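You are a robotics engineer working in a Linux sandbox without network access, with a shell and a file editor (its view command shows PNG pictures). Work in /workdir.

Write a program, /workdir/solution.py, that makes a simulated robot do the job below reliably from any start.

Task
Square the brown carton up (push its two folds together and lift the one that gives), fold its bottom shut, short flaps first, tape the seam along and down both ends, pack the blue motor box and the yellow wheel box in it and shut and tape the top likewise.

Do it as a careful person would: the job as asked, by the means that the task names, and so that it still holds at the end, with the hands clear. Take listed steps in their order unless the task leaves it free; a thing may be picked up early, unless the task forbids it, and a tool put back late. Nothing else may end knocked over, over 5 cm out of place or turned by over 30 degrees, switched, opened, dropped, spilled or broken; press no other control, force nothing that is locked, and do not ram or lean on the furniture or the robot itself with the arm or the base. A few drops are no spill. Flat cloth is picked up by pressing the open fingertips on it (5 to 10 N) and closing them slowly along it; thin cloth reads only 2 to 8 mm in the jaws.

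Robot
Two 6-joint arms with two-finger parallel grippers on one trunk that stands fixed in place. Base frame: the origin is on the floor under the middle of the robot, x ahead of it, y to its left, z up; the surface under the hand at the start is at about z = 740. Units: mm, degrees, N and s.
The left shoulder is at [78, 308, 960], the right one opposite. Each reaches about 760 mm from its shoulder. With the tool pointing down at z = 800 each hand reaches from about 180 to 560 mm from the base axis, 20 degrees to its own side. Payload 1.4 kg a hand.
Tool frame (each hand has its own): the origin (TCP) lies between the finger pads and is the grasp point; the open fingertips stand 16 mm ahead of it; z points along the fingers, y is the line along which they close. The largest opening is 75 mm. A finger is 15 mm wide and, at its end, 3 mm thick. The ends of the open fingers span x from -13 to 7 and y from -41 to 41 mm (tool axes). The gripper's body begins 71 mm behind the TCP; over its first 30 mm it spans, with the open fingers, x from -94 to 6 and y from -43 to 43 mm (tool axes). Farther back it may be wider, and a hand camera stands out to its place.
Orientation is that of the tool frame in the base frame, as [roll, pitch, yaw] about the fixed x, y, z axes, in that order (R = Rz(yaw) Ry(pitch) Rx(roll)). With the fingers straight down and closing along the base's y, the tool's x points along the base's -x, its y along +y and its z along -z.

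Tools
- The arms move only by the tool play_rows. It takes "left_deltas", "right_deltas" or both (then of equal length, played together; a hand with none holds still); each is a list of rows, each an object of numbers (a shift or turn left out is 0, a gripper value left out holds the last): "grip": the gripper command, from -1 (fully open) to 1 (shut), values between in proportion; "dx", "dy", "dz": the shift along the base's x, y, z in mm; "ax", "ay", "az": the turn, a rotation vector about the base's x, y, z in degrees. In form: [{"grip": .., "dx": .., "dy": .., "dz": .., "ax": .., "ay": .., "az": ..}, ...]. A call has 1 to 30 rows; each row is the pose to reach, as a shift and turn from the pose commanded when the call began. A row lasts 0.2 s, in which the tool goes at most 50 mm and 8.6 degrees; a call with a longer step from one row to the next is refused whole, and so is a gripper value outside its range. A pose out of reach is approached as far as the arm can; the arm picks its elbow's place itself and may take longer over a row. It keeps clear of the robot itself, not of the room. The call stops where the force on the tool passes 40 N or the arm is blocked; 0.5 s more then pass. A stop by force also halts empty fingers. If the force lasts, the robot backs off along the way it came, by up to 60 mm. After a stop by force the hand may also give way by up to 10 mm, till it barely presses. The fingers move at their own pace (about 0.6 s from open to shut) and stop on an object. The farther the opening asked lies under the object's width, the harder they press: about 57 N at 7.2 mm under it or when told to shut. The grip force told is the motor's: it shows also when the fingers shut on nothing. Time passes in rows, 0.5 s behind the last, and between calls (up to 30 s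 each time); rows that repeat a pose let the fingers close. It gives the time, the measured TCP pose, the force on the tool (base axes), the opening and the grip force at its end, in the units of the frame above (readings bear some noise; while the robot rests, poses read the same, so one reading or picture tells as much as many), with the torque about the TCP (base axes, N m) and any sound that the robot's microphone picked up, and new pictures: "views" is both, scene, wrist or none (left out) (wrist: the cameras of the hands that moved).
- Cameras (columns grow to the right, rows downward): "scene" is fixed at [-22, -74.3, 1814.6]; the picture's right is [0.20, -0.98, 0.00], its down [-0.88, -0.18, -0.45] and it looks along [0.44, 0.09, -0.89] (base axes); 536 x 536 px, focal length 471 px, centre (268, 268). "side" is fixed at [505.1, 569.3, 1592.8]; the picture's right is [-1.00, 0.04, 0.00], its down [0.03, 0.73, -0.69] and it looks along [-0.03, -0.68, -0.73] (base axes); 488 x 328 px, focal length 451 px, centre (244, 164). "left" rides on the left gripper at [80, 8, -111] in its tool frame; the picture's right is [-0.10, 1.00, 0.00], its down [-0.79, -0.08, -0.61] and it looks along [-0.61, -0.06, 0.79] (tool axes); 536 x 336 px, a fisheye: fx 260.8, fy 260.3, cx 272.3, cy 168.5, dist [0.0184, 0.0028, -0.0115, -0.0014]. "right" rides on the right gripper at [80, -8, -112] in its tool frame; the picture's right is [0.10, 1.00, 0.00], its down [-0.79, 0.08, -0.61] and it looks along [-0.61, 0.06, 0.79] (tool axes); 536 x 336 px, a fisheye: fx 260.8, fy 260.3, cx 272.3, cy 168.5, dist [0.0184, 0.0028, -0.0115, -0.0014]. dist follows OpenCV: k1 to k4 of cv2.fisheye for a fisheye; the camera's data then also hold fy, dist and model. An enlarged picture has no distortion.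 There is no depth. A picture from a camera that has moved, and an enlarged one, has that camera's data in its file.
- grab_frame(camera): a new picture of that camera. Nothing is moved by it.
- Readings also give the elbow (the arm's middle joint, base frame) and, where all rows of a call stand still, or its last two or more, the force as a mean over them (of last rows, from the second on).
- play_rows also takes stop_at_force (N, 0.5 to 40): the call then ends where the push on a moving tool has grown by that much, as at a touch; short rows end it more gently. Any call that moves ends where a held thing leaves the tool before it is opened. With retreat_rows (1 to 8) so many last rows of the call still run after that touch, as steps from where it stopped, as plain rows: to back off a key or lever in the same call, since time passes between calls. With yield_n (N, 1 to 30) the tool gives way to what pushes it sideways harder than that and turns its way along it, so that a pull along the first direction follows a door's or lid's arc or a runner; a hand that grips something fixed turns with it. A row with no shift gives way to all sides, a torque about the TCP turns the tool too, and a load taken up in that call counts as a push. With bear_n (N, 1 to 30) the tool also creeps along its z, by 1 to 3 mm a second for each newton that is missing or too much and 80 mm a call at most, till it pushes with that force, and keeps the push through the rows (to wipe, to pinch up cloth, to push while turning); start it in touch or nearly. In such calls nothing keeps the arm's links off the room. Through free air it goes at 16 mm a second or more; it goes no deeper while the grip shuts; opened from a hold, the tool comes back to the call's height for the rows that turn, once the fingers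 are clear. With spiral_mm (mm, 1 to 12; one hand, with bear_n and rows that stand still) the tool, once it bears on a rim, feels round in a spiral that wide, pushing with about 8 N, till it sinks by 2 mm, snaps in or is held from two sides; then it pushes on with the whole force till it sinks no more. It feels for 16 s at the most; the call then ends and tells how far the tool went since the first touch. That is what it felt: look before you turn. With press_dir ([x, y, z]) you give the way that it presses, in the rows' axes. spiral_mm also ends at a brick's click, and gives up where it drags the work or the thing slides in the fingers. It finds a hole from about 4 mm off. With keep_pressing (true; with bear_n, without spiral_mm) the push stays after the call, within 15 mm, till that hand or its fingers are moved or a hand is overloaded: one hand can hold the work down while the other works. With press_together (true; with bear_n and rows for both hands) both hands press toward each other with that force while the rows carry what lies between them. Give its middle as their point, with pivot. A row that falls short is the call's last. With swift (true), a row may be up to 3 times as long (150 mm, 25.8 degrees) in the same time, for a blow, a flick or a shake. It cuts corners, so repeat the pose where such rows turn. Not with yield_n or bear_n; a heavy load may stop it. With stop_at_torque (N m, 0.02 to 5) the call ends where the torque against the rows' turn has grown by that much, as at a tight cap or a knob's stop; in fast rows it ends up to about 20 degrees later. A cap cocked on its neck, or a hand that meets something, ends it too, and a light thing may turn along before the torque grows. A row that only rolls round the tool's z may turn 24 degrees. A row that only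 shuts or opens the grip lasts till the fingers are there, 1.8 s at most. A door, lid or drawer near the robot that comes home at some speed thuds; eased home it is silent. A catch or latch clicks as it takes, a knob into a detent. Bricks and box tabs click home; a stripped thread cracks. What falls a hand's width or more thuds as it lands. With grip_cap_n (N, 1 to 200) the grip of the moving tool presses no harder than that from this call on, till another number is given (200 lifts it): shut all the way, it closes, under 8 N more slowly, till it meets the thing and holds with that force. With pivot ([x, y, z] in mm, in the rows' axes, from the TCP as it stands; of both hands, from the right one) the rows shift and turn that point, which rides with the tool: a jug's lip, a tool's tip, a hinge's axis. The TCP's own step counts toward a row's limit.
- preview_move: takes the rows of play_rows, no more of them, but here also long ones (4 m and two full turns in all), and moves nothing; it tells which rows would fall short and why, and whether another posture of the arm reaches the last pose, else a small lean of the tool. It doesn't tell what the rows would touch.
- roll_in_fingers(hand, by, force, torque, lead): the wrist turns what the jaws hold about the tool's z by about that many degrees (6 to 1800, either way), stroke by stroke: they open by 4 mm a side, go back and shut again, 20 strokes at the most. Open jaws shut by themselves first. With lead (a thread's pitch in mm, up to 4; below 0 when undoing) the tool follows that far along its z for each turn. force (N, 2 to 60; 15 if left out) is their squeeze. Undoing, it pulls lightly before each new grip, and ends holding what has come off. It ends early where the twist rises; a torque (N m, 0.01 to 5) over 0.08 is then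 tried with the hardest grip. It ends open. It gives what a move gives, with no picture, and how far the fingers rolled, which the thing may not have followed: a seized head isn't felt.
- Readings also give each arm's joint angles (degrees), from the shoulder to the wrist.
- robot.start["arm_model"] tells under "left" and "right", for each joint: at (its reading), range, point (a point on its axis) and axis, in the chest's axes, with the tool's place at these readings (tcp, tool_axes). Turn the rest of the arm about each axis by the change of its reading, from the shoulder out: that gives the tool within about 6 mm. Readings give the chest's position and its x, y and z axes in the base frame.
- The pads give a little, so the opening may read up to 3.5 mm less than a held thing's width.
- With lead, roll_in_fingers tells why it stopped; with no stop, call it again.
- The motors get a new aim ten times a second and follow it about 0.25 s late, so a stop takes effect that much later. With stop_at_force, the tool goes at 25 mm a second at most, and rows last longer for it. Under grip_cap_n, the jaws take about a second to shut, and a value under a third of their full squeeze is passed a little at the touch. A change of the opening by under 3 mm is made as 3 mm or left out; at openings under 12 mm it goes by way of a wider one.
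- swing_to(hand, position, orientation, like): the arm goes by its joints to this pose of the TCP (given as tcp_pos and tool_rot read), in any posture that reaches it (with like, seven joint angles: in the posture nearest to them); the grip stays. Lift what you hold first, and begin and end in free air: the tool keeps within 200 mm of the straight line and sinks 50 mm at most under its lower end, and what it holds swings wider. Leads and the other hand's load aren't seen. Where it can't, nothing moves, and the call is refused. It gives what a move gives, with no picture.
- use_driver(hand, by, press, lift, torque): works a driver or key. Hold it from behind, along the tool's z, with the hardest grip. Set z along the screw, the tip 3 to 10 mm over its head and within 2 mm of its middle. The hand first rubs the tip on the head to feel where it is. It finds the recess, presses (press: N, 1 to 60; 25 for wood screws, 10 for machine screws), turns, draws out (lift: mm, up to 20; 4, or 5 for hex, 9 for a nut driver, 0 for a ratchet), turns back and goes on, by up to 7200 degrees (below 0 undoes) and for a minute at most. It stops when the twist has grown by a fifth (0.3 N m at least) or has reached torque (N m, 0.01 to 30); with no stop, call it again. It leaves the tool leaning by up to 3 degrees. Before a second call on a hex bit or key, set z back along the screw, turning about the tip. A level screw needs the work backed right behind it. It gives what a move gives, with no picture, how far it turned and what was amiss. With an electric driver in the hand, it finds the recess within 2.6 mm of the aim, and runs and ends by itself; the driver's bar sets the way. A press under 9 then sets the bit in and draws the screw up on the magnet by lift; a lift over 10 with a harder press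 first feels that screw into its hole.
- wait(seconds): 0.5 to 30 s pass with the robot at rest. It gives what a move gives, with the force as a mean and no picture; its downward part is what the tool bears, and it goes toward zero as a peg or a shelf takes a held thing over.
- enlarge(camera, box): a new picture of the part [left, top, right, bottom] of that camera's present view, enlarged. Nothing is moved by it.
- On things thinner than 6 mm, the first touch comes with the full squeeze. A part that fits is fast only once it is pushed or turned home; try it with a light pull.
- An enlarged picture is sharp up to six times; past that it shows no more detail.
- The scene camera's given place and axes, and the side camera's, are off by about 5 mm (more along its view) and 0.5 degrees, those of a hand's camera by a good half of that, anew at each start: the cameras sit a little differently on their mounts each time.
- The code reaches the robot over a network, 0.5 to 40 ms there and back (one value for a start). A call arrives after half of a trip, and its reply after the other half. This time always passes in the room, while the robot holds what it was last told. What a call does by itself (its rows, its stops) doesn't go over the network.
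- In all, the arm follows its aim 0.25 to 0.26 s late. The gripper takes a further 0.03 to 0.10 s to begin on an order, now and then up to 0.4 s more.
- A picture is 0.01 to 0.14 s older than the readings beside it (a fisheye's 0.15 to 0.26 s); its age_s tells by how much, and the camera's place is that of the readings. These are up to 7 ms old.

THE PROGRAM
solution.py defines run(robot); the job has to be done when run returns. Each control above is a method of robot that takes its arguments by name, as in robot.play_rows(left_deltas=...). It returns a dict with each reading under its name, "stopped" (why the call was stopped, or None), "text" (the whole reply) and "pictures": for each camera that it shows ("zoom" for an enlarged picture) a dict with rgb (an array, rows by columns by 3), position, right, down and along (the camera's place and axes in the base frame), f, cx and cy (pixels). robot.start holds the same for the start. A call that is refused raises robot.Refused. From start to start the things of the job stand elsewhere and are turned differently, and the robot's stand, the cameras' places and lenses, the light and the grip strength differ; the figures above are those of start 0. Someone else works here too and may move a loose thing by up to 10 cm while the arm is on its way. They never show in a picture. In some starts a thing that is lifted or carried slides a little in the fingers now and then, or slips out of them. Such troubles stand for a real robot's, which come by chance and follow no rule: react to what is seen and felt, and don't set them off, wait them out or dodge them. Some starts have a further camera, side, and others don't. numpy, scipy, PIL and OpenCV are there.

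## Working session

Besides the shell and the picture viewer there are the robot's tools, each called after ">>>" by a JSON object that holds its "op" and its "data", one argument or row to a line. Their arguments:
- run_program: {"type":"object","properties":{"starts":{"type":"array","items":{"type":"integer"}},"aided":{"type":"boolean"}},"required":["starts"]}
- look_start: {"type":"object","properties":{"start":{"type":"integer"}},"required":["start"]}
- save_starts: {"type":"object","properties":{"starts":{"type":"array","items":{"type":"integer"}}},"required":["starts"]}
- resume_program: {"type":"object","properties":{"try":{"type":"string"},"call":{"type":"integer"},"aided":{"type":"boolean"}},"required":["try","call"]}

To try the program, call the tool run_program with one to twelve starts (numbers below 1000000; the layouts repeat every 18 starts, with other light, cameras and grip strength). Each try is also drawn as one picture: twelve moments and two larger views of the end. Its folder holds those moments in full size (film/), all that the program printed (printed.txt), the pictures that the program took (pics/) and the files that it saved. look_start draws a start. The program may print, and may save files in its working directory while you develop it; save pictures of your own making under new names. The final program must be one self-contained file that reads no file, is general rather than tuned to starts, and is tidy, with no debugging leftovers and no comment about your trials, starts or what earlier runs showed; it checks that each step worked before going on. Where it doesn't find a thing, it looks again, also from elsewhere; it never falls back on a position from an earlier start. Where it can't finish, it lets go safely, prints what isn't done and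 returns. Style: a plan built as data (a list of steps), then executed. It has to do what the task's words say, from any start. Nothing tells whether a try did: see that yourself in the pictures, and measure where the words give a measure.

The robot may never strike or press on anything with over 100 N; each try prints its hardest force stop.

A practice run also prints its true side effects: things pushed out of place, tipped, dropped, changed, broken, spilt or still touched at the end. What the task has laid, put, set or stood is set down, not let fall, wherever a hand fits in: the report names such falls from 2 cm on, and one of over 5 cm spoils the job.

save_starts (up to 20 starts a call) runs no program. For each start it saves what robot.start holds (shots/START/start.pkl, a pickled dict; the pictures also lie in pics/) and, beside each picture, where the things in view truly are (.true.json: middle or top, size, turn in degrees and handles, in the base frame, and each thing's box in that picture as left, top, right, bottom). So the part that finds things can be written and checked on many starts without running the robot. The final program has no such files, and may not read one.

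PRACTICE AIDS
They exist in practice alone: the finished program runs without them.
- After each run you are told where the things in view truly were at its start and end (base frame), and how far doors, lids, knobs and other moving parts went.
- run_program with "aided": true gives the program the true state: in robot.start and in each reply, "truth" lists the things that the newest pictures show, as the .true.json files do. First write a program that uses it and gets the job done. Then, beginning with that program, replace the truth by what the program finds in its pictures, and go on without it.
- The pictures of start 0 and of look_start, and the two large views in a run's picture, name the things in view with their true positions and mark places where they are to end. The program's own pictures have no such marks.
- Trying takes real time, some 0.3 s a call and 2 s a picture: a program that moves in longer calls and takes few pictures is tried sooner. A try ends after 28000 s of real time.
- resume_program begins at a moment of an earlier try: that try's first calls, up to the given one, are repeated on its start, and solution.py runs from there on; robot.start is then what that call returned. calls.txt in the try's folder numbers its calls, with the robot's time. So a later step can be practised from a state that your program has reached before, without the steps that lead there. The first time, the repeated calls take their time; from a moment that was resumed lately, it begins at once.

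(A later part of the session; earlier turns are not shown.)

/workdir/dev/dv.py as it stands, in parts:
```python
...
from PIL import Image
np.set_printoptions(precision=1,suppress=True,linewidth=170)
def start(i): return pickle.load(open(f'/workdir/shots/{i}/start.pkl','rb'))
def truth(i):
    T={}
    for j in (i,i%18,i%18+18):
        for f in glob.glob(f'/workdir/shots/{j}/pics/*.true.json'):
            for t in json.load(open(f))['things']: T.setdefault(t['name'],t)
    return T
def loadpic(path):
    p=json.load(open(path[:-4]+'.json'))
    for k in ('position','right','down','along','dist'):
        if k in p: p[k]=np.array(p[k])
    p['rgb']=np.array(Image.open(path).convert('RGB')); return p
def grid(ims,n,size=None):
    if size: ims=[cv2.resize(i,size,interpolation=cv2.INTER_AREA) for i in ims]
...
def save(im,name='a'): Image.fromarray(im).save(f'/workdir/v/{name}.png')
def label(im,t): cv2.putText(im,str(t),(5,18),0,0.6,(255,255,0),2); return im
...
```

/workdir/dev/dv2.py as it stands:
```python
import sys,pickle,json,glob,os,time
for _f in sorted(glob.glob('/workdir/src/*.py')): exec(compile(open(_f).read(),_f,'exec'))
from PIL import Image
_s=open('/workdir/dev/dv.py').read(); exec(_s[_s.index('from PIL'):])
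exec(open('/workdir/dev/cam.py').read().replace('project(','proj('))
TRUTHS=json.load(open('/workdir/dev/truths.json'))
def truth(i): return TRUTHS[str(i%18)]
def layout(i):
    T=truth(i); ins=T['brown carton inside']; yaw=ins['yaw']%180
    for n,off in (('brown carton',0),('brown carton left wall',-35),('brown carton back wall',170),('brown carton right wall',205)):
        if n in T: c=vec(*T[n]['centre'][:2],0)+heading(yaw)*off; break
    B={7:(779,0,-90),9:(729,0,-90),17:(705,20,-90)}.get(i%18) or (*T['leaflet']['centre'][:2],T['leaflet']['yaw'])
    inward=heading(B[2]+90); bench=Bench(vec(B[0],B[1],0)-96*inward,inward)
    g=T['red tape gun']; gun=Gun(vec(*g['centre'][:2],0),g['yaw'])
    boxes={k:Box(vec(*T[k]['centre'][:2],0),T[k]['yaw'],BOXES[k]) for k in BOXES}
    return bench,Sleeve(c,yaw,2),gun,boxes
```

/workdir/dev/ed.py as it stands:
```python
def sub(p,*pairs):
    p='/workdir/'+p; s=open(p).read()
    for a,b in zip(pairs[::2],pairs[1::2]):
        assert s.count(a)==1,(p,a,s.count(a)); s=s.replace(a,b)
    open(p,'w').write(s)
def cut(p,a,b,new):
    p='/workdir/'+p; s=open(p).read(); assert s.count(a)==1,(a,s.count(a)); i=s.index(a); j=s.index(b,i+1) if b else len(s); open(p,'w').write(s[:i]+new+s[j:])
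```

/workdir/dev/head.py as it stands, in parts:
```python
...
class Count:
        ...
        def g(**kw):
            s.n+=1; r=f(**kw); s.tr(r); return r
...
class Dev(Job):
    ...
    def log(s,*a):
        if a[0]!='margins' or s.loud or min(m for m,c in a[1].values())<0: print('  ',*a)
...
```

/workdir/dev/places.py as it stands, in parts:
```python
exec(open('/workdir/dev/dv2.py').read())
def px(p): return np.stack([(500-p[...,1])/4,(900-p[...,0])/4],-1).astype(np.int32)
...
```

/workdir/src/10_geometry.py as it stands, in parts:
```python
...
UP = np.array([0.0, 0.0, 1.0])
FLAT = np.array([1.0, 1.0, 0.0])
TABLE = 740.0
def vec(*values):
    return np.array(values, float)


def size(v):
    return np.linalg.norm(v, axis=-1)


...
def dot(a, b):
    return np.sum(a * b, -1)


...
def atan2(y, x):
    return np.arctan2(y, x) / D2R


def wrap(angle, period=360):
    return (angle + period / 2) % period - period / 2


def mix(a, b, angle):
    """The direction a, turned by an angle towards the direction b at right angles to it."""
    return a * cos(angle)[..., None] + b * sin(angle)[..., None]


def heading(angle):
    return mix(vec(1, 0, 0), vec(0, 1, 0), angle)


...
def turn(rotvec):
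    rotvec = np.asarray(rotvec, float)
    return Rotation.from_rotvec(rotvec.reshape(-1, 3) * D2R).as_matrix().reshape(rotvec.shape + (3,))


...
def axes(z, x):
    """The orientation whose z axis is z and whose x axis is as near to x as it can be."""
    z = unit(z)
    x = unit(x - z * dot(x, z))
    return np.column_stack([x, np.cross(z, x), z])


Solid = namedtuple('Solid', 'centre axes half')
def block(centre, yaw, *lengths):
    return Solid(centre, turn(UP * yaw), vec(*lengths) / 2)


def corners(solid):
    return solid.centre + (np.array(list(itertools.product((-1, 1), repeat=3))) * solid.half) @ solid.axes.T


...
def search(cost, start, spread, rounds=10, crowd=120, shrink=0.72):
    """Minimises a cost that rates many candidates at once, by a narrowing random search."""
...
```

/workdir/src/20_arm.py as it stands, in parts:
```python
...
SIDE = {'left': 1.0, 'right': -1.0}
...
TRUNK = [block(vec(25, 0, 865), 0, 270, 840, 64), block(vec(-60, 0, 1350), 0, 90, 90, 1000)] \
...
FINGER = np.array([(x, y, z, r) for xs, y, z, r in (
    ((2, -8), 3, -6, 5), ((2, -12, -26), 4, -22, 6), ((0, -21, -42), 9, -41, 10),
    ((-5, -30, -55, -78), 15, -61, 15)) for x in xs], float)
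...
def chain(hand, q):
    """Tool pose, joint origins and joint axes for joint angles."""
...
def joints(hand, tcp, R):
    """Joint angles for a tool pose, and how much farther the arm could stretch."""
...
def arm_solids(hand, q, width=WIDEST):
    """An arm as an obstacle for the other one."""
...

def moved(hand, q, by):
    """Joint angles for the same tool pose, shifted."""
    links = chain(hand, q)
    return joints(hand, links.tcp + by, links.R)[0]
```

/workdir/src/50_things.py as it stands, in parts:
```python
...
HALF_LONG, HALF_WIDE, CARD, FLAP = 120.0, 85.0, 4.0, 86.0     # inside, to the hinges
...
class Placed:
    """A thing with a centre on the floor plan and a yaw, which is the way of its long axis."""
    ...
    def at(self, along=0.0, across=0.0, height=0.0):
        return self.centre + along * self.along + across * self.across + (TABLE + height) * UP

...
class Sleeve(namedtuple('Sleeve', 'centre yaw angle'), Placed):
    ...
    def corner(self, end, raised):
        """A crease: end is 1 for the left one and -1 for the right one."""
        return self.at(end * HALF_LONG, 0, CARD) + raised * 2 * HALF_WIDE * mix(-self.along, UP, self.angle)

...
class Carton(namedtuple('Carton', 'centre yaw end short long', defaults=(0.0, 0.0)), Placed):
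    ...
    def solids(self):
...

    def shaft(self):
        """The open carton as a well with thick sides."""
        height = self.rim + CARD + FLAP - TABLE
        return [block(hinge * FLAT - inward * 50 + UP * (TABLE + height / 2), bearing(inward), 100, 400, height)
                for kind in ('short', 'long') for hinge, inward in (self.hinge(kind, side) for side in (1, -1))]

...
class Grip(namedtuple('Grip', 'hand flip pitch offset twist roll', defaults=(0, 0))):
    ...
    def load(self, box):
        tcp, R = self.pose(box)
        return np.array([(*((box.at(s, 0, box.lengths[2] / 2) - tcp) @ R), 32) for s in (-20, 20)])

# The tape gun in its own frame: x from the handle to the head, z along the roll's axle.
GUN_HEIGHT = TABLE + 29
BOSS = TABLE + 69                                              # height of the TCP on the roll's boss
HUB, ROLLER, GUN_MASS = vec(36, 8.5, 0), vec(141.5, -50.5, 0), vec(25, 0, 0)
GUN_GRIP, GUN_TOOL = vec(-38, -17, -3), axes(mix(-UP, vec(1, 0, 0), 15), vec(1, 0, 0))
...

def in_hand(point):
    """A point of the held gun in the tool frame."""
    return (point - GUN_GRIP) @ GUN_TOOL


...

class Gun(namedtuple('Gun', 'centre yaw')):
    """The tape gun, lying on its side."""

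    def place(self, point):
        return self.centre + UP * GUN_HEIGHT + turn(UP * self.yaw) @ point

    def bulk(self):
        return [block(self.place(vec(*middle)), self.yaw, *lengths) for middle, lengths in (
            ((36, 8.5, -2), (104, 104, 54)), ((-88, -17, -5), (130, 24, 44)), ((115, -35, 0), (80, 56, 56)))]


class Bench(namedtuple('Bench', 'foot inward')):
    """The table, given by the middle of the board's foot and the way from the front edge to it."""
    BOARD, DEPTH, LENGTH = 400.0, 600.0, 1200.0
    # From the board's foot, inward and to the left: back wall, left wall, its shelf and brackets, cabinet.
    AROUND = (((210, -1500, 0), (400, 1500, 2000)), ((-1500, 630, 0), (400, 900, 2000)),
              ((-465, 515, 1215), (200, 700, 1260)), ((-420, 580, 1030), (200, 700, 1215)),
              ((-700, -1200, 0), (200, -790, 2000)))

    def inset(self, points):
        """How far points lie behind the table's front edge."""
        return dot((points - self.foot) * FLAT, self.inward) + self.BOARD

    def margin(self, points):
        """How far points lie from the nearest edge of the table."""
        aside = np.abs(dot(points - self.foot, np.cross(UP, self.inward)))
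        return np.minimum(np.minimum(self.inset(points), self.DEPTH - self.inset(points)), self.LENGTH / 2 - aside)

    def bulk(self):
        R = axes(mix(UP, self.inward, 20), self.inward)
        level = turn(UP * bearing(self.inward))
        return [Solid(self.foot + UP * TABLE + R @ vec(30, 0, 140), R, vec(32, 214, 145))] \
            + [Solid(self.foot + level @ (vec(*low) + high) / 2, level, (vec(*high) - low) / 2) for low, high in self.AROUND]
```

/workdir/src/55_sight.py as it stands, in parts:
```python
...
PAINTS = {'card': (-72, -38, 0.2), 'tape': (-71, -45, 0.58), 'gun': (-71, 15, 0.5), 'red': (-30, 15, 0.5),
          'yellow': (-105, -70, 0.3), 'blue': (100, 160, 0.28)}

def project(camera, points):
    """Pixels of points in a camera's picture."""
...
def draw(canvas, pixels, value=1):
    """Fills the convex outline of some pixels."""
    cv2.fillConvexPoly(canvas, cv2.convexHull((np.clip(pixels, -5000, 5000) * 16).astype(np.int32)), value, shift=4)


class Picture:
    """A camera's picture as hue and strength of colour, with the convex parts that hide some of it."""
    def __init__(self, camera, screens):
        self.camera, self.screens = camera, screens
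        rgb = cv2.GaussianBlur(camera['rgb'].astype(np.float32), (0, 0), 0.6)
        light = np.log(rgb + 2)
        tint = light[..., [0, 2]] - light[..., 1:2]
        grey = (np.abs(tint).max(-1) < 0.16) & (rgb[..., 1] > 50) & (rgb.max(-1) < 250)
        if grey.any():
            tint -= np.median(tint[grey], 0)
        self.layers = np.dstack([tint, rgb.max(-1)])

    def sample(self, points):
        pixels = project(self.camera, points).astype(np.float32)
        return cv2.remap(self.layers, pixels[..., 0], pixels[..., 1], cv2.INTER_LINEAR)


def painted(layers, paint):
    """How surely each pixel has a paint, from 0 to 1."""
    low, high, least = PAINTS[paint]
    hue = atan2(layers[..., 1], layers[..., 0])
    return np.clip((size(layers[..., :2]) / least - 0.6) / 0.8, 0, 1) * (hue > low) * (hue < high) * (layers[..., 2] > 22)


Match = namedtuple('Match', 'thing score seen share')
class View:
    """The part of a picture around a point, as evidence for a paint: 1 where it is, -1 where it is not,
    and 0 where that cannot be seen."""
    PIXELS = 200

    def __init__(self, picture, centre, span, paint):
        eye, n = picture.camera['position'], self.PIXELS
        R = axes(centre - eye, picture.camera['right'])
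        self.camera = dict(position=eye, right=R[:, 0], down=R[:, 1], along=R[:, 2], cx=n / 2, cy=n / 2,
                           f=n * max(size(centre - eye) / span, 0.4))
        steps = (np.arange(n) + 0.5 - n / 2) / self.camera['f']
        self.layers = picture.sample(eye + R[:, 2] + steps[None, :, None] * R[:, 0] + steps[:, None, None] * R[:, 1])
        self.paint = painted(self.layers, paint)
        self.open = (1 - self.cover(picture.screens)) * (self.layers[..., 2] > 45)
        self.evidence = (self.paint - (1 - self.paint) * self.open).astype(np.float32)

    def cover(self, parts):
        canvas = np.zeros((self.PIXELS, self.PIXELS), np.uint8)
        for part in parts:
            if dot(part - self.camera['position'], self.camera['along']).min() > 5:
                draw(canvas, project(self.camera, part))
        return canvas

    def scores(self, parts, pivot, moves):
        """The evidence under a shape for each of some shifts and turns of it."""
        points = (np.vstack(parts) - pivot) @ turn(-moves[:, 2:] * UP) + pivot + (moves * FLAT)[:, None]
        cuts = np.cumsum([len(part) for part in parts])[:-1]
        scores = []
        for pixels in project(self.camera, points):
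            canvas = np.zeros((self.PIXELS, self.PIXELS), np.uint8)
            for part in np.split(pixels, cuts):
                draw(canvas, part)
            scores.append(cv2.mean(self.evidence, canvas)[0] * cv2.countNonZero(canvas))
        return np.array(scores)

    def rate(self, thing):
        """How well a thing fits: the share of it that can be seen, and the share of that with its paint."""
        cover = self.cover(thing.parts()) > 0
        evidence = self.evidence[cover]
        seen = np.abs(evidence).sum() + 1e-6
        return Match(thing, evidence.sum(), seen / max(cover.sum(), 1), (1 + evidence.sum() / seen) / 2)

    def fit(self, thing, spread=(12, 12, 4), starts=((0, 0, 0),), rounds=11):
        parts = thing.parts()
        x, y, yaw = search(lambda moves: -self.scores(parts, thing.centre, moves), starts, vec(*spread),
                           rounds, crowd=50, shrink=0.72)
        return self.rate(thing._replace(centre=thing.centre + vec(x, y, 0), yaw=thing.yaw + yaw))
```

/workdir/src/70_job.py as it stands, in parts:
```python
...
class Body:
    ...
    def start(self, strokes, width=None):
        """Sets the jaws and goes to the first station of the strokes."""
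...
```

View /workdir/v/a.png

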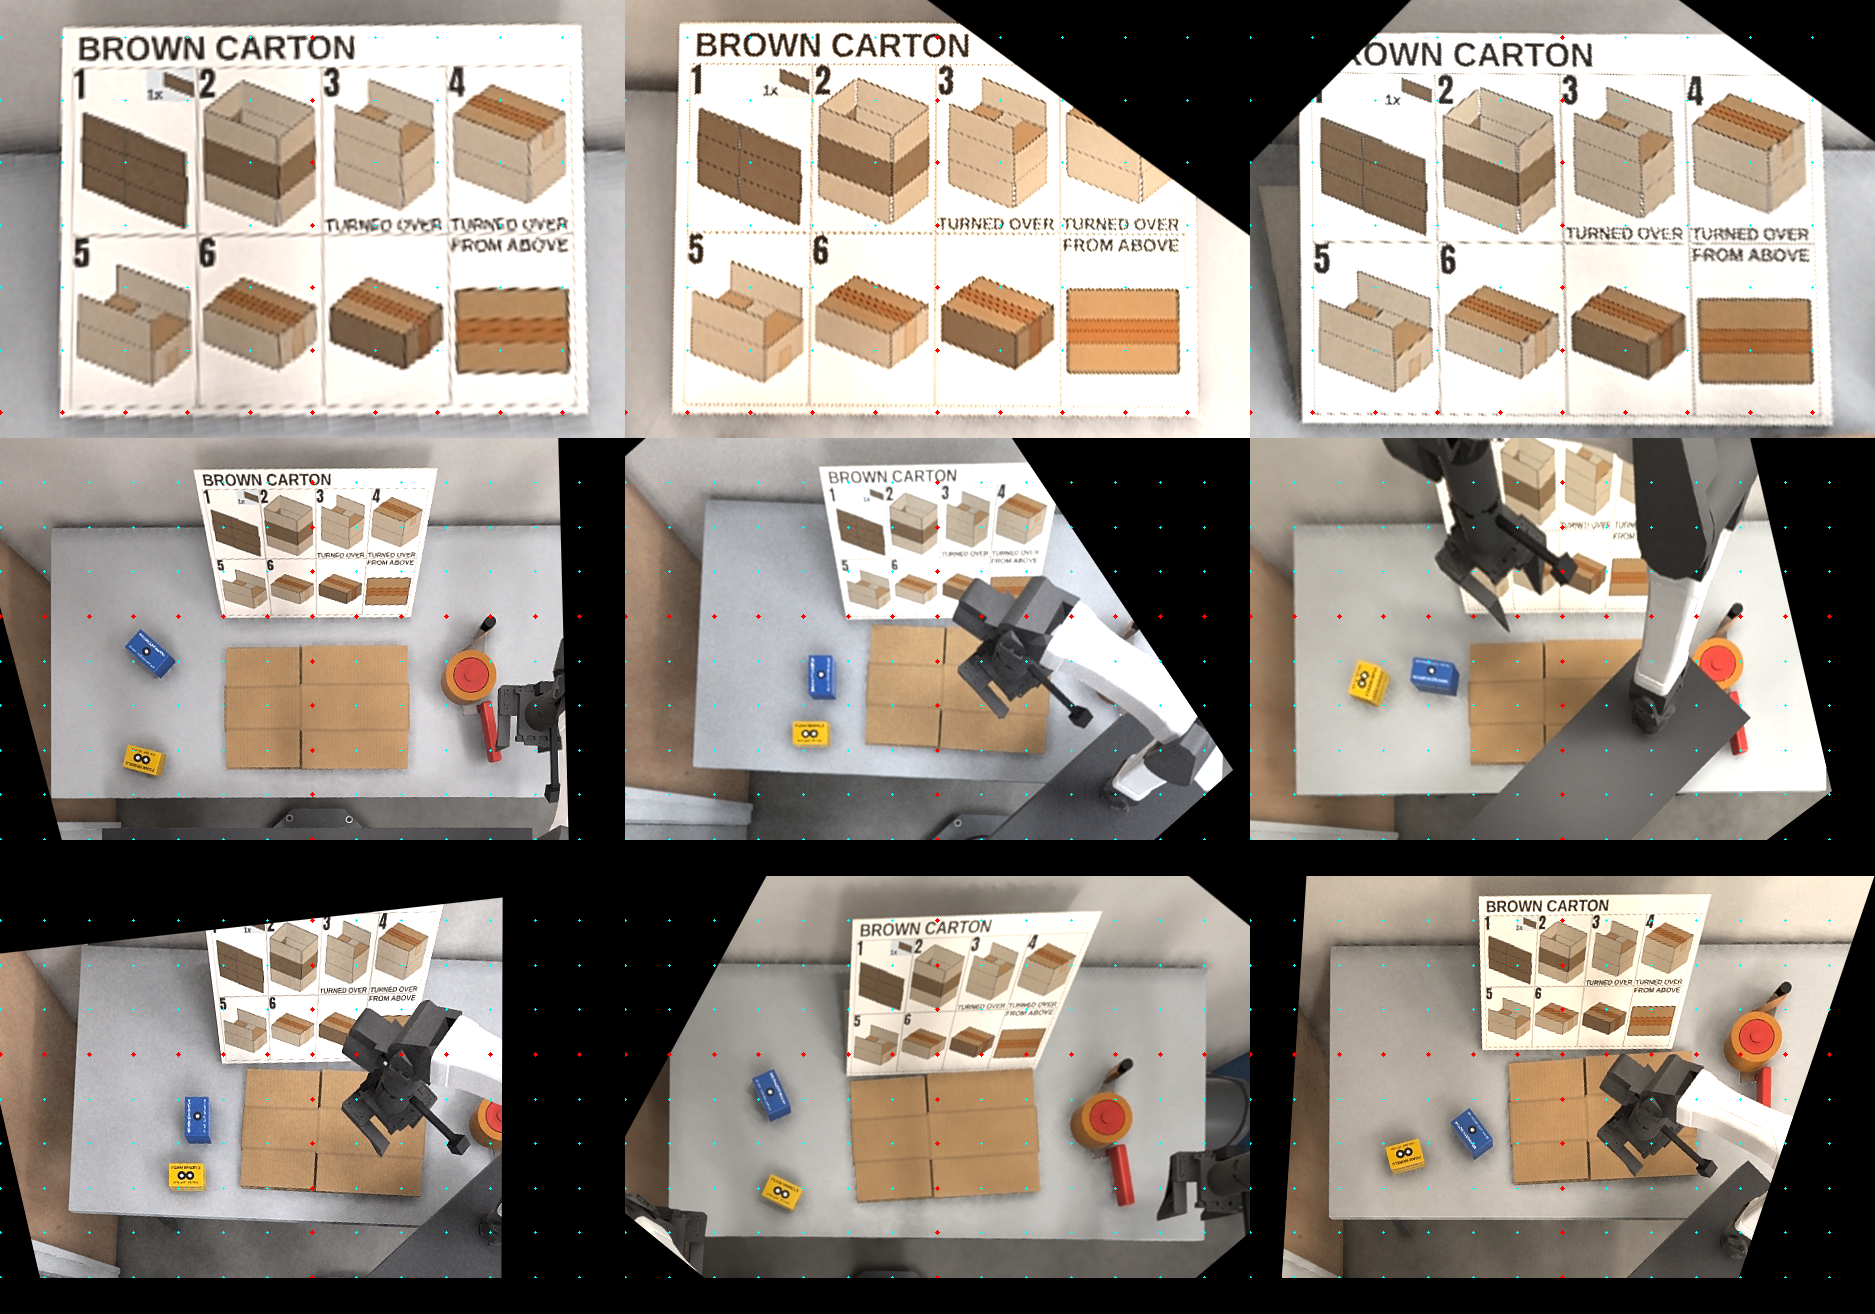

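```bash
cd /workdir
python3 - <<'E'
exec(open('/workdir/dev/ed.py').read())
cut('src/50_things.py',"class Gun(",None,'''class Gun(namedtuple('Gun', 'centre yaw')):
    """The tape gun, lying on its side."""

    def place(self, point):
        return self.centre + UP * GUN_HEIGHT + point @ turn(-UP * self.yaw)

    def parts(self):
        return [self.place(part) for part in GUN_PARTS]

    def bulk(self):
        return [block(self.place(vec(*middle)), self.yaw, *lengths) for middle, lengths in (
            ((36, 8.5, -2), (104, 104, 54)), ((-88, -17, -5), (130, 24, 44)), ((115, -35, 0), (80, 56, 56)))]


class Board(namedtuple('Board', 'centre yaw'), Placed):
    """The leaflet on its stand, given by the middle of its foot."""
    LEAN = 28

    def spot(self, right, up):
        return self.at() - right[..., None] * self.along + up[..., None] * mix(UP, self.across, self.LEAN)

    def bulk(self):
        R = axes(mix(UP, self.across, self.LEAN), self.across)
        return [Solid(self.at() + R @ vec(30, 0, 152), R, vec(32, 214, 158)),
                block(self.at(0, 140, 80), self.yaw, 428, 110, 160)]


class Bench(namedtuple('Bench', 'centre yaw board'), Placed):
    """The table, whose long axis points to the left, and what stands round it."""
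    LENGTH, DEPTH = 1200.0, 600.0
    # From the table's middle, to the left and back: back wall, left wall, its shelf and brackets, cabinet.
    AROUND = (((-1500, 305, 0), (1500, 500, 2000)), ((630, -1500, 0), (900, 500, 2000)),
              ((515, -360, 1215), (700, 300, 1260)), ((580, -310, 1030), (700, 300, 1215)),
              ((-1200, -600, 0), (-790, 300, 2000)))

    def inset(self, points):
        """How far points lie behind the table's front edge."""
        return dot(points - self.centre, self.across) + self.DEPTH / 2

    def margin(self, points):
        """How far points lie from the nearest edge of the table."""
        return np.minimum(self.DEPTH / 2 - np.abs(dot(points - self.centre, self.across)),
                          self.LENGTH / 2 - np.abs(dot(points - self.centre, self.along)))

    def bulk(self):
        return self.board.bulk() + [block(self.at(*(vec(*low) + high) / 2) - TABLE * UP, self.yaw, *(vec(*high) - low))
                                    for low, high in self.AROUND]


''')
sub('src/50_things.py','''

def in_hand(point):''','''GUN_PARTS = [corners(block(vec(-88, -17, -5), 0, 130, 19, 38)),
             np.vstack([HUB + 54 * heading(np.arange(0, 360, 20)) + z * UP for z in (-24, 24)])]


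def in_hand(point):''','''

# The tape gun in its own''','''


# The tape gun in its own''')
sub('src/20_arm.py','def moved(hand, q, by):','''def arm_parts(hand, q, width):
    """An arm as it hides things in a picture."""
    links = chain(hand, q)
    finger = (FINGER[:, None, :3] + (FINGER[:, None, 3:] + 1) * np.vstack([np.eye(3), -np.eye(3)])).reshape(-1, 3)
    finger = np.vstack([finger, [(x, y, 17) for x in (-5, 8) for y in (-1, 4)]]) + vec(0, width / 2, 0)
    rail = corners(block(vec(-44, 0, -84), 0, 108, 96, 32))
    return [links.tcp + part @ links.R.T for part in (finger, finger * vec(1, -1, 1), rail)] \\
        + [corners(solid._replace(half=solid.half + 8)) for solid in arm_solids(hand, q, width)[2:]]


def moved(hand, q, by):''')
sub('src/55_sight.py','''        self.layers = np.dstack([tint, rgb.max(-1)])

    def sample(self, points):
        pixels = project(self.camera, points).astype(np.float32)
        return cv2.remap(self.layers, pixels[..., 0], pixels[..., 1], cv2.INTER_LINEAR)
''','''        hidden = np.zeros(rgb.shape[:2], np.uint8)
        for part in screens:
            if dot(part - camera['position'], camera['along']).min() > 5:
                draw(hidden, project(camera, part))
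        self.layers = np.dstack([tint, rgb.max(-1), (1 - hidden) * (rgb.max(-1) > 14)]).astype(np.float32)

    def sample(self, points):
        """Two tints, brightness, and whether the sight is free, for rows of points."""
        pixels = project(self.camera, points).astype(np.float32)
        return cv2.remap(self.layers, pixels[..., 0], pixels[..., 1], cv2.INTER_LINEAR)
''','self.camera, self.screens = camera, screens','self.camera = camera',
'''        self.paint = painted(self.layers, paint)
        self.open = (1 - self.cover(picture.screens)) * (self.layers[..., 2] > 45)
        self.evidence = (self.paint - (1 - self.paint) * self.open).astype(np.float32)
''','''        self.evidence = evidence(self.layers, paint)
''','''            if dot(part - self.camera['position'], self.camera['along']).min() > 5:
                draw(canvas, project(self.camera, part))
        return canvas''','''            draw(canvas, project(self.camera, part))
        return canvas''','''as evidence for a paint: 1 where it is, -1 where it is not,
    and 0 where that cannot be seen."""''','''as evidence for a paint."""''',
"""        evidence = self.evidence[cover]
        seen = np.abs(evidence).sum() + 1e-6
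        return Match(thing, evidence.sum(), seen / max(cover.sum(), 1), (1 + evidence.sum() / seen) / 2)""",
"""        score, seen = self.evidence[cover].sum(), np.abs(self.evidence[cover]).sum() + 1e-6
        return Match(thing, score, seen / max(cover.sum(), 1), (1 + score / seen) / 2)""",
"'yellow': (-105","'print': (-72, -38, 0.13), 'yellow': (-105")
cut('src/55_sight.py','def painted(','Match =','''def evidence(layers, paint):
    """1 where a paint is, -1 where it is not, and 0 where that cannot be seen."""
    low, high, least = PAINTS[paint]
    hue, bright = atan2(layers[..., 1], layers[..., 0]), layers[..., 2]
    found = np.clip((size(layers[..., :2]) / least - 0.6) / 0.8, 0, 1) * (hue > low) * (hue < high) * (bright > 22)
    return (found - (1 - found) * layers[..., 3] * (bright > 45)).astype(np.float32)


def shifted(points, pivot, moves):
    """Points after each of some moves, which are a shift along x and y and a turn about a pivot."""
    return (points - pivot) @ turn(-moves[:, 2:] * UP) + pivot + (moves * FLAT)[:, None]


def after(thing, move):
    return thing._replace(centre=thing.centre + move * FLAT, yaw=thing.yaw + move[2])


''')
sub('src/55_sight.py',"        points = (np.vstack(parts) - pivot) @ turn(-moves[:, 2:] * UP) + pivot + (moves * FLAT)[:, None]\n","",
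"in project(self.camera, points):","in project(self.camera, shifted(np.vstack(parts), pivot, moves)):",
"""        x, y, yaw = search(lambda moves: -self.scores(parts, thing.centre, moves), starts, vec(*spread),
                           rounds, crowd=50, shrink=0.72)
        return self.rate(thing._replace(centre=thing.centre + vec(x, y, 0), yaw=thing.yaw + yaw))
""","""        return self.rate(after(thing, search(lambda moves: -self.scores(parts, thing.centre, moves), starts,
                                             vec(*spread), rounds, crowd=50)))


# The leaflet's eight drawings: from the middle of its foot to the right and up, half width, half height.
DRAWINGS = vec((-148, 200, 41, 36), (-50, 210, 44, 48), (49, 217, 40, 42), (150, 215, 46, 38),
               (-150, 73, 44, 38), (-51, 74, 45, 28), (50, 74, 45, 28), (150, 66, 45, 33))


def find_board(picture):
    \"\"\"The leaflet, by the pattern of its drawings, and how well that matches.\"\"\"
    board = Board(0 * UP, 90)

    def pattern(step):
        spots = np.array([(x, y) for x in np.arange(-205, 206, step) for y in np.arange(5, 300, step)])
        drawn = (np.abs(spots[:, None] - DRAWINGS[:, :2]) < DRAWINGS[:, 2:]).all(-1).any(-1)
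        points, weights = board.spot(*spots.T), (drawn - drawn.mean()) / len(spots)

        def cost(moves):
            return -evidence(picture.sample(shifted(points, board.centre, moves)), 'print') @ weights
        return cost

    coarse, fine = pattern(20.5), pattern(8.2)
    grid = np.array([[(x, y, yaw) for x in range(200, 900, 25) for y in range(-650, 651, 25)] for yaw in range(-75, 76, 7)])
    costs = np.concatenate([coarse(moves) for moves in grid])
    move = search(fine, grid.reshape(-1, 3)[np.argsort(costs)[:40]], vec(12, 12, 3), crowd=50)
    return after(board, move), -fine(move[None])[0]


def find_bench(pictures, board):
    \"\"\"The table on which the leaflet stands, by the step in brightness at its front edge and its ends.\"\"\"
    usual = Bench(board.at(0, -85) * FLAT, board.yaw, board)
    front, side = np.linspace(-560, 560, 57), np.linspace(-270, 230, 26)
    inner, outer = ([usual.at(s, -Bench.DEPTH / 2 - out) for s in front]
                    + [usual.at(end * (Bench.LENGTH / 2 + out), s) for end in (1, -1) for s in side] for out in (-9, 9))

    def cost(moves):
        steps = 0
        for picture, weight in pictures:
            a, b = (picture.sample(shifted(np.array(points), usual.centre, moves)) for points in (inner, outer))
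            step = np.log((a[..., 2] + 5) / (b[..., 2] + 5)) + size(b[..., :2]) - size(a[..., :2])
            steps = steps + weight * (np.clip(step, -0.1, 0.4) * np.minimum(a[..., 3], b[..., 3])).sum(-1)
        return (dot(moves * FLAT, usual.along) / 100) ** 2 + (dot(moves * FLAT, usual.across) / 50) ** 2 \\
            + (moves[:, 2] / 4) ** 2 - steps

    grid = np.array([s * usual.along + t * usual.across + yaw * UP for s in range(-120, 121, 15)
                     for t in range(-75, 76, 15) for yaw in (-4, -2, 0, 2, 4)])
    return after(usual, search(cost, grid, vec(6, 6, 0.7), rounds=6, crowd=40))
""")
sub('dev/dv2.py',"bench=Bench(vec(B[0],B[1],0)-96*inward,inward)","board=Board(vec(B[0],B[1],0)-96*inward,B[2]+180); bench=Bench(board.at(0,-100)*FLAT,board.yaw,board)")
open('/workdir/dev/dv2.py','a').write('''
np.set_printoptions(precision=1,suppress=True,linewidth=170)
def screens_of(r):
    S=[corners(TRUNK[0]._replace(half=TRUNK[0].half+12))]+[corners(s) for s in TRUNK[2:]]
    for h in SIDE:
        R=Rotation.from_euler('xyz',r[h+'_tool_rot'],degrees=True).as_matrix()
        S+=arm_parts(h,joints(h,np.array(r[h+'_tcp_pos']),R)[0],r[h+'_width'])
    return S
def shot(i,cam='scene'):
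    s=start(i); return Picture(s['pictures'][cam],screens_of(s))
def outl(im,cam,parts,col=(0,255,0)):
    for p in parts: cv2.polylines(im,[cv2.convexHull((np.clip(project(cam,p),-5000,5000)*16).astype(np.int32))],True,col,1,cv2.LINE_AA,4)
    return im
''')
E
cat > /tmp/a.py <<'E'
exec(open('/workdir/dev/dv2.py').read())
out={}; t=time.time()
for L in range(18):
    o=f'{L:2d}'
    for i in range(L,108,18):
        p=shot(i); b,q=find_board(p); tb=layout(i)[0].board
        be=find_bench([(p,1)],b); out[i]=(b,be)
        o+=f" |{q:.2f} {size(b.centre-tb.centre):3.0f} {b.yaw-tb.yaw:2.0f} T{be.centre[0]:4.0f},{be.centre[1]:4.0f},{be.yaw:2.0f}"
    print(o,flush=True)
print(time.time()-t)
pickle.dump({i:(tuple(b),tuple(be)[:2]) for i,(b,be) in out.items()},open('/tmp/bench.pkl','wb'))
E
python3 /tmp/a.py
```

```text
 0 |0.38   9  1 T 521,-293,47 |0.29   9 -0 T 550,-271,46 |0.27   7  2 T 510,-316,47 |0.26  21  2 T 504,-308,46 |0.32   2  0 T 552,-272,46 |0.35   7  1 T 569,-245,47
 1 |0.36   4  1 T 527,-380,47 |0.36   6  1 T 562,-330,46 |0.35  33  1 T 504,-405,46 |0.33   7 -0 T 548,-336,46 |0.39  11 -0 T 516,-373,45 |0.37   9  0 T 540,-362,45
 2 |0.21   8  1 T 418,-353,47 |0.31  14 -1 T 405,-346,45 |0.28   6  1 T 404,-331,45 |0.26   7  1 T 394,-351,45 |0.28  17  1 T 418,-360,46 |0.18   2 -2 T 407,-341,44
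 3 |0.39   7 -0 T 483,  -3,90 |0.37   7  0 T 529, -15,92 |0.34  11  0 T 490, -19,90 |0.29   2  1 T 502,  -2,93 |0.36   4 -0 T 483,   0,90 |0.39   6  1 T 484, -12,90
 4 |0.39   6  1 T 412, -91,93 |0.37   7  0 T 422, -44,92 |0.25   8  1 T 407,-100,93 |0.31   5 -0 T 427, -57,91 |0.35  10  0 T 435, -45,91 |0.35   3 -0 T 425, -53,90
 5 |0.33   8  0 T 444,-303,46 |0.35  12  1 T 448,-315,47 |0.20  16  1 T 440,-316,45 |0.29  10 -0 T 431,-324,44 |0.33  10  1 T 456,-308,47 |0.35  15  1 T 459,-326,46
 6 |0.39  10  0 T 518,-370,46 |0.36  14  1 T 502,-398,46 |0.38   6  0 T 525,-372,46 |0.26   3  1 T 523,-370,46 |0.37  17 -0 T 509,-399,45 |0.36  17  0 T 492,-393,45
 7 |0.37  41  3 T 573,   6,90 |0.36  36  3 T 576, -17,91 |0.36  23  4 T 598, -30,91 |0.37  51  3 T 566, -26,90 |0.38  42  3 T 569,   0,90 |0.36  34  4 T 582,   1,91
 8 |0.27   6  1 T 406,-348,45 |0.28  13  1 T 406,-357,45 |0.32   9  0 T 426,-340,45 |0.28  10 -1 T 404,-352,45 |0.27  16  1 T 418,-331,46 |0.21  14 -0 T 422,-344,45
 9 |0.38   2 -0 T 531,   3,90 |0.39   6 -0 T 538,  -9,90 |0.39  10  1 T 533, -14,90 |0.39   6  0 T 536,   0,90 |0.39   4 -0 T 536,  -4,90 |0.37  17  0 T 519,  -4,91
10 |0.26  12 -0 T 339,-265,45 |0.17  11  0 T 340,-282,45 |0.18   8 -1 T 336,-272,44 |0.21  15  0 T 339,-261,46 |0.10 254 -2 T 210,-119,41 |0.16   4 -1 T 340,-284,44
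11 |0.23  27  0 T 307,-325,46 |0.26   4  0 T 362,-246,46 |0.17   6  1 T 294,-308,45 |0.21   8  0 T 313,-294,45 |0.21  18  1 T 292,-308,46 |0.18  11  1 T 312,-298,45
12 |0.23   6 -0 T 333,-283,45 |0.18   8  1 T 342,-281,45 |0.15  13 -0 T 371,-255,45 |0.18   4 -1 T 351,-277,45 |0.16   7  1 T 334,-270,45 |0.19  21 -1 T 334,-266,45
13 |0.39   5  1 T 527,  -6,90 |0.36  11  0 T 544,   3,91 |0.36  12  0 T 507, -14,88 |0.36   7  1 T 513,  -7,89 |0.37   7  1 T 519,  -9,93 |0.32   5  0 T 529,   5,90
14 |0.15 144  0 T 218,-213,45 |0.15 1106 -9 T 698, 699,38 |0.14 808 -0 T 400, 502,45 |0.23   7 -1 T 278,-335,45 |0.22   7 -1 T 298,-311,44 |0.13 607 94 T 559, 146,138
15 |0.38  25  0 T 511,-269,46 |0.29   9  1 T 479,-285,46 |0.39  10  0 T 496,-258,45 |0.33  10  0 T 494,-257,46 |0.28  10  0 T 504,-250,46 |0.39   6 -0 T 478,-270,46
16 |0.36  11  1 T 515,-298,44 |0.35  13 -0 T 520,-300,46 |0.35   5  1 T 521,-316,46 |0.36   5  0 T 518,-281,43 |0.37   7  0 T 515,-320,46 |0.37   4  1 T 528,-290,46
17 |0.36  34 -0 T 537,  -9,90 |0.38  44  0 T 531, -23,90 |0.39  36 -0 T 527, -11,89 |0.38  33 -0 T 527,  -7,89 |0.38  27  0 T 529,   5,91 |0.38  37  1 T 527,  -5,90
186.74756383895874
```

```bash
cd /workdir && cat > /tmp/a.py <<'E'
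exec(open('/workdir/dev/dv2.py').read())
B=pickle.load(open('/tmp/bench.pkl','rb')); ims=[]
for i in (36,90,54,4,21,49,32,50):
    b=Board(*B[i][0]); be=Bench(*B[i][1],b); p=shot(i); im=p.camera['rgb'].copy()
    im[p.layers[...,3]==0]//=2
    outl(im,p.camera,[np.array([be.at(s*600,t*300) for s in(1,-1) for t in (1,-1)]),b.spot(vec(-210,210,210,-210),vec(0,0,305,305))])
    outl(im,p.camera,[np.array([be.at(s,t,1243-740) for s in(515,630) for t in (-360,300)])],(255,0,0))
    ims.append(label(im,i))
save(grid(ims,4,(450,450)))
E
python3 /tmp/a.py
```

```text
(no output)
```

View /workdir/v/a.png

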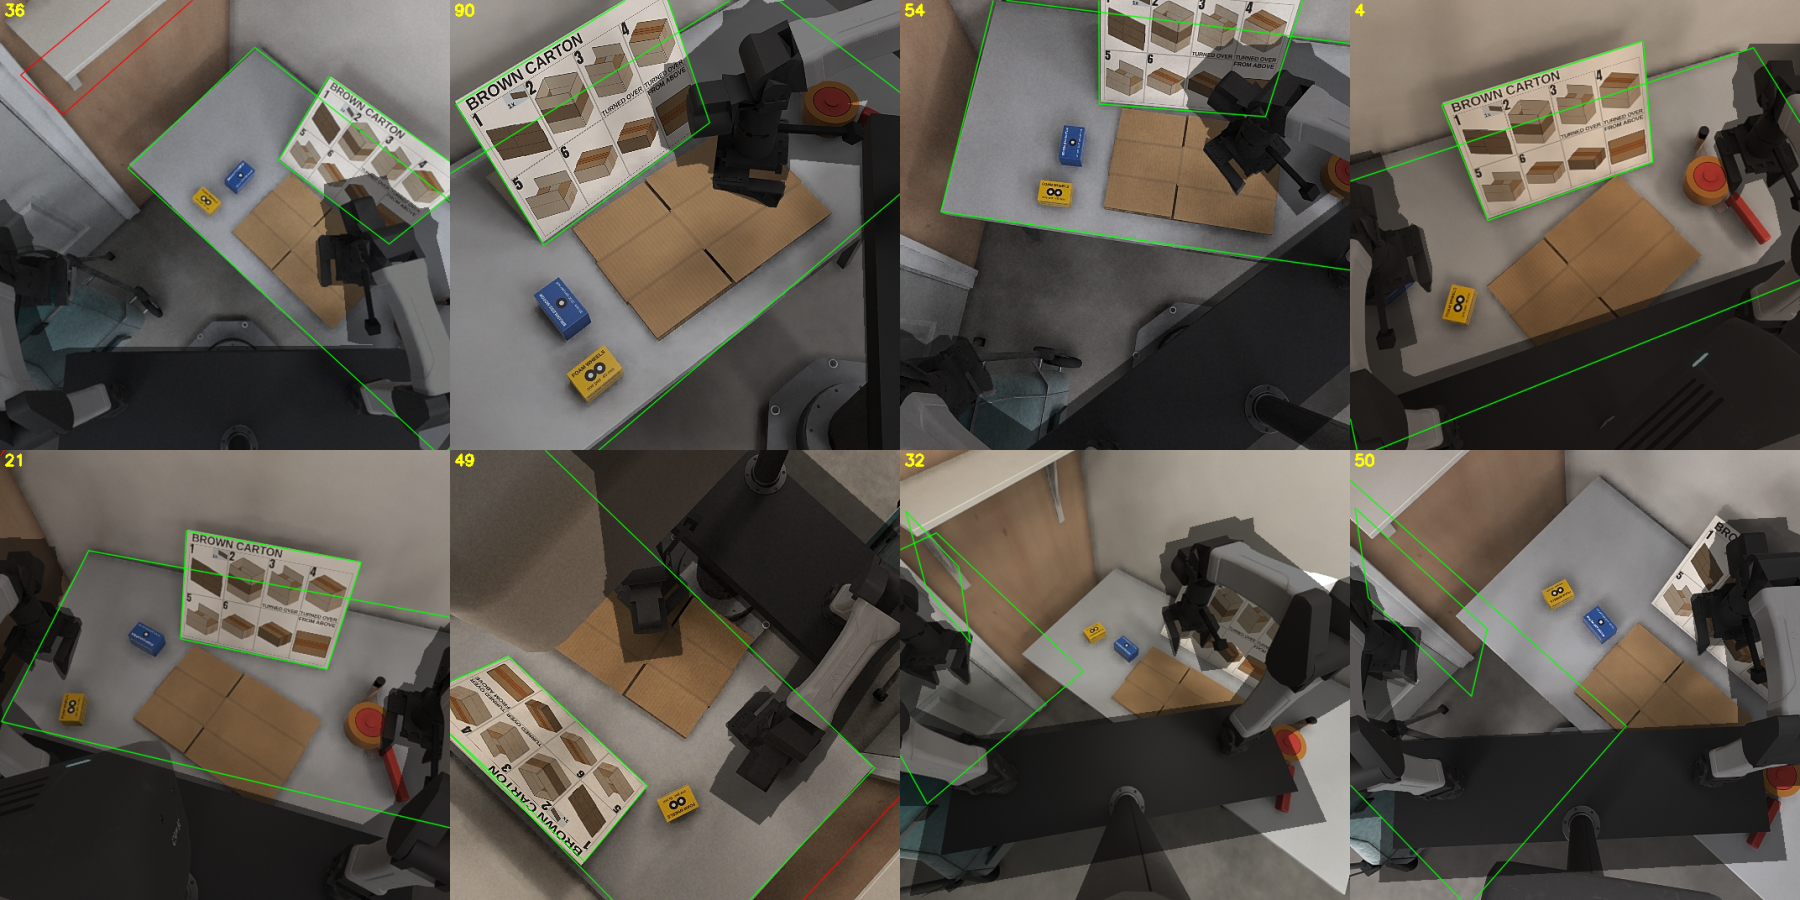

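```bash
cd /workdir && python3 - <<'E'
exec(open('/workdir/dev/ed.py').read())
sub('src/50_things.py','((515, -360, 1215), (700, 300, 1260))','((515, -320, 1215), (700, 300, 2000))')
sub('src/55_sight.py','''        self.evidence = evidence(self.layers, paint)
''','''        found = evidence(self.layers, paint)
        away = cv2.distanceTransform((found < 0.5).astype(np.uint8), cv2.DIST_L2, 3)
        self.evidence = np.where(found < 0, found * (0.35 + 0.65 * np.exp(-away / 12)), found)
''','as evidence for a paint."""','''as evidence for a paint. What speaks against the paint counts
    less far from it, where something unknown may be in the way."""''')
open('/workdir/src/55_sight.py','a').write('''

def seek(picture, bench, thing, paint):
    """The best match for a thing anywhere on the table."""
    points = np.vstack(thing.parts())
    reach = size((points - thing.centre) * FLAT).max()
    s, t = np.meshgrid(np.arange(-660, 661, 6.0), np.arange(-360, 361, 6.0))
    table = bench.at(s[..., None], t[..., None], points[:, 2].mean() - TABLE)
    found = evidence(picture.sample(table), paint)
    blobs = cv2.GaussianBlur(np.where(found < 0, 0.2 * found, found), (0, 0), min(reach / 3, 60) / 6)
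    matches = []
    for _ in range(2):
        spot = table.reshape(-1, 3)[blobs.argmax()]
        blobs[size(table - spot) < reach] = -1
        view = View(picture, spot, 3 * reach + 60, paint)
        starts = [(*(0.3 * far * reach * heading(way))[:2], yaw) for yaw in range(-180, 180, 20)
                  for far, way in ((0, 0), (1, 0), (1, 90), (1, 180), (1, 270))]
        matches.append(view.fit(thing._replace(centre=spot * FLAT), (0.15 * reach, 0.15 * reach, 8), starts, rounds=13))
        if blobs.max() < 0.2:
            break
    return max(matches, key=lambda match: match.score)
''')
sub('src/50_things.py','''    def bulk(self):
        lean, height''','''    def parts(self):
        if self.angle < 5:
            return [corners(block(self.at(-HALF_WIDE, 0, CARD), self.yaw, 2 * (HALF_LONG + HALF_WIDE), self.BREADTH, 8))]
        return [np.array([self.corner(end, raised) + end * CARD * self.along + (2 * raised - 1) * CARD * UP
                          + side * self.BREADTH / 2 * self.across
                          for end in (1, -1) for raised in (0, 1) for side in (1, -1)])]

    def bulk(self):
        lean, height''','''    def shaft(self):''','''    def parts(self):
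        return Placed.parts(self._replace(short=90, long=90)) + [corners(flap) for flap in self.solids()[1::2]]

    def shaft(self):''')
sub('src/55_sight.py','''    reach = size((points - thing.centre) * FLAT).max()
''','''    middle = (points.min(0) + points.max(0)) / 2 * FLAT
    reach = size((points - middle) * FLAT).max()
''','''        starts = [(*(0.3 * far * reach * heading(way))[:2], yaw) for yaw in range(-180, 180, 20)
                  for far, way in ((0, 0), (1, 0), (1, 90), (1, 180), (1, 270))]''','''        starts = [turn(UP * yaw) @ (thing.centre - middle) + 0.3 * reach * far * heading(way) + yaw * UP
                  for yaw in range(-180, 180, 20) for far, way in ((0, 0), (1, 0), (1, 90), (1, 180), (1, 270))]''')
E
cat > /tmp/a.py <<'E'
exec(open('/workdir/dev/dv2.py').read())
t=time.time()
for i in range(0,108,3):
    i+=(i//18)%3
    p=shot(i); be,fl,gun,boxes=layout(i); o=f'{i:3d}'
    for th,paint,per in ((fl,'card',180),(boxes['blue motor box'],'blue',180),(boxes['yellow wheel box'],'yellow',180),(gun,'gun',360)):
        m=seek(p,be,th._replace(centre=vec(0,0,0),yaw=0),paint); g=m.thing
        if paint=='card' and abs(wrap(g.yaw-th.yaw))>90: g=g._replace(centre=g.at(-170)*FLAT,yaw=g.yaw+180)
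        e=g.centre-th.centre
        o+=f" | {e[0]:5.0f}{e[1]:5.0f}{wrap(g.yaw-th.yaw,per):6.1f} s{m.seen:.2f} q{m.share:.2f}"
    print(o,flush=True)
print(time.time()-t)
E
python3 /tmp/a.py
```

```text
  0 |     0    7   1.0 s0.98 q0.98 |     1   10   1.6 s0.86 q0.94 |     1   10  -1.9 s0.98 q0.92 |     2   -0  -0.6 s0.08 q1.00
  3 |    -7   -1   0.4 s0.98 q0.97 |    -3   -0  -1.7 s0.86 q0.93 |    -3    2  -0.6 s0.97 q0.93 |    11  -15  22.4 s0.39 q0.96
  6 |   -10    7   3.8 s0.88 q0.98 |    -4    5   0.3 s0.80 q0.87 |    -2    2  -1.1 s0.97 q0.84 |   -87   65-127.5 s0.12 q1.00
  9 |    -1   -1   0.7 s0.98 q0.98 |     2    0  -0.5 s0.89 q0.93 |     1    1   0.5 s0.95 q0.95 |     0   -3  -0.4 s0.87 q0.90
 12 |    -7  -11   7.7 s0.87 q0.95 |    -0   -5  -0.2 s0.90 q0.92 |     0   -5  -0.5 s0.98 q0.90 |   273 -169 -75.4 s0.11 q0.91
 15 |    24    1   0.5 s0.99 q0.99 |    27    2  -0.7 s0.82 q0.93 |    24    4  -0.5 s0.95 q0.91 |    21  -17  25.8 s0.63 q0.91
 19 |    -0    1  -0.1 s0.88 q0.98 |     1    4  -1.4 s0.82 q0.90 |     3    5   0.3 s0.97 q0.94 |   -29   98-125.3 s0.16 q1.00
 22 |     4    3   1.1 s0.87 q0.99 |     7   10  -0.2 s0.90 q0.96 |     6    7  -0.8 s0.99 q0.96 |    12   -1   1.0 s0.14 q0.99
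 25 |    -0    1  -0.4 s0.99 q0.99 |    -2    6   0.9 s0.87 q0.90 |    -6    6   0.1 s0.98 q0.89 |     1   -8 -13.9 s0.06 q0.98
 28 |    -8  -13  -0.3 s0.83 q0.99 |    -5  -10   0.1 s0.84 q0.94 |    -5   -9   0.2 s0.96 q0.94 |   272  -60-116.4 s0.19 q0.98
 31 |     8    4   1.5 s0.78 q0.98 |    12    4  -0.4 s0.54 q1.00 |    11    5   1.7 s0.41 q0.99 |     8    6   1.0 s0.56 q0.98
 34 |     5    9   0.2 s0.94 q1.00 |    10   12   0.5 s0.87 q0.95 |    10   12  -0.2 s0.96 q0.92 |   -19   17  11.6 s0.39 q1.00
 38 |    -5   -0   0.3 s0.79 q0.98 |    -5    3  -0.6 s0.83 q0.93 |    -3    2   0.2 s0.96 q0.87 |    88   66  76.7 s0.25 q1.00
 41 |   -11  -16   0.1 s0.92 q0.99 |    -9  -11  -2.3 s0.86 q0.92 |    -9  -11   0.7 s0.96 q0.96 |   196   91  38.1 s0.11 q0.98
 44 |     6    2  -3.2 s0.83 q0.97 |     6    2  -3.8 s0.88 q0.89 |     6    3  -0.3 s0.97 q0.91 |    11   12   4.2 s0.33 q1.00
 47 |    -9   -7   0.6 s0.64 q0.99 |    -5   -4  -0.4 s0.77 q0.90 |    -4   -2   1.2 s0.44 q1.00 |   313  -54-100.8 s0.12 q0.96
 50 |   511  436 -88.4 s0.96 q1.00 |     7   -4  -2.2 s0.84 q0.92 |     8   -4  -0.4 s0.97 q0.94 |     2  -11  -7.5 s0.52 q0.93
 53 |    -1  -13  -1.0 s0.71 q0.98 |    -2  -10  -0.8 s0.84 q0.92 |     0  -12  -0.1 s0.98 q0.93 |    -5  -12  -1.7 s0.88 q0.92
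 54 |   -14   -0   1.0 s0.80 q0.97 |   -18    6   0.9 s0.88 q0.90 |   -17    4   0.1 s0.93 q0.93 |    63   12-137.4 s0.27 q1.00
 57 |     1   -1   0.4 s0.75 q0.98 |    -2    2  -1.8 s0.25 q0.95 |    -2   -8   9.0 s0.18 q1.00 |   209  301  68.0 s0.22 q1.00
 60 |     1    2   0.1 s0.80 q0.98 |     2    5  -1.7 s0.88 q0.92 |     3    5  -0.0 s0.97 q0.94 |   -87   38 128.5 s0.15 q1.00
 63 |     1   -3  -0.2 s0.99 q0.98 |    -1   -2   0.6 s0.92 q0.96 |    -2   -3   2.1 s0.98 q0.95 |     3   -9  -1.1 s0.70 q0.95
 66 |     2   -8  -0.2 s0.82 q0.98 |     3   -3   2.1 s0.88 q0.90 |     4   -4   0.2 s0.97 q0.93 |   281  -54-109.0 s0.08 q1.00
 69 |     1    3   0.4 s0.92 q0.97 |     1    5  -1.3 s0.88 q0.92 |     3    4   0.2 s0.96 q0.90 |     6  -22  44.8 s0.38 q1.00
 73 |   -18   -5  18.3 s0.92 q0.92 |    -3    6   0.4 s0.78 q0.89 |    -1    4  -2.0 s0.94 q0.89 |   -12   -4  30.9 s0.50 q1.00
 76 |     3    2   0.8 s0.55 q0.99 |     1    6   0.5 s0.37 q0.99 |     2    4   3.1 s0.20 q0.99 |     8   11   1.9 s0.79 q0.93
 79 |    -7    2   0.4 s0.98 q0.98 |    59-1097 -57.8 s0.98 q1.00 |    -2    3  -0.0 s0.97 q0.93 |    -9   -3  -1.9 s0.87 q0.88
 82 |    -3   -8   0.5 s0.78 q0.99 |     2   -6   0.0 s0.88 q0.94 |     1   -4   0.9 s0.66 q0.96 |   155  112 -53.2 s0.16 q0.83
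 85 |     4   -8   1.1 s0.74 q0.99 |     4   -2   0.5 s0.58 q0.98 |     6   -3   2.4 s0.98 q0.90 |     5   -4   1.7 s0.66 q1.00
 88 |    -1   -7   0.0 s0.82 q0.99 |     0   -8  -1.2 s0.79 q0.91 |     1   -9  -1.4 s0.95 q0.93 |   171  214  -3.3 s0.13 q0.99
 92 |    -3   -9   0.3 s0.83 q0.98 |    -0   -7  -1.6 s0.85 q0.92 |     1   -7   2.7 s0.96 q0.91 |    45   24 -51.3 s0.14 q0.98
 95 |     9  -16  -6.9 s0.67 q0.93 |    11   -9   1.8 s0.88 q0.91 |    13  -11   0.3 s0.98 q0.91 |    93  201-112.1 s0.16 q0.98
 98 |     5  -19  -6.8 s0.88 q0.97 |    13   -8  -0.4 s0.93 q0.97 |    12   -8  -0.4 s0.98 q0.96 |     8  -16  -5.8 s0.09 q0.95
101 |     4   -9   0.5 s0.66 q0.99 |     8   -5  -0.4 s0.82 q0.94 |     7   -3  -0.1 s0.97 q0.96 |   329  -62-102.9 s0.17 q0.96
104 |   -15   -4  -0.0 s0.75 q0.99 |   -10   -4  -0.1 s0.84 q0.93 |    -8   -4  -1.1 s0.98 q0.94 |   283   24  10.2 s0.09 q0.99
107 |    -3   -6   0.6 s0.99 q0.99 |    -1    0   0.4 s0.84 q0.95 |    -2    2   0.3 s0.99 q0.95 |     8  -10   0.8 s0.86 q0.90
9.78998851776123
```

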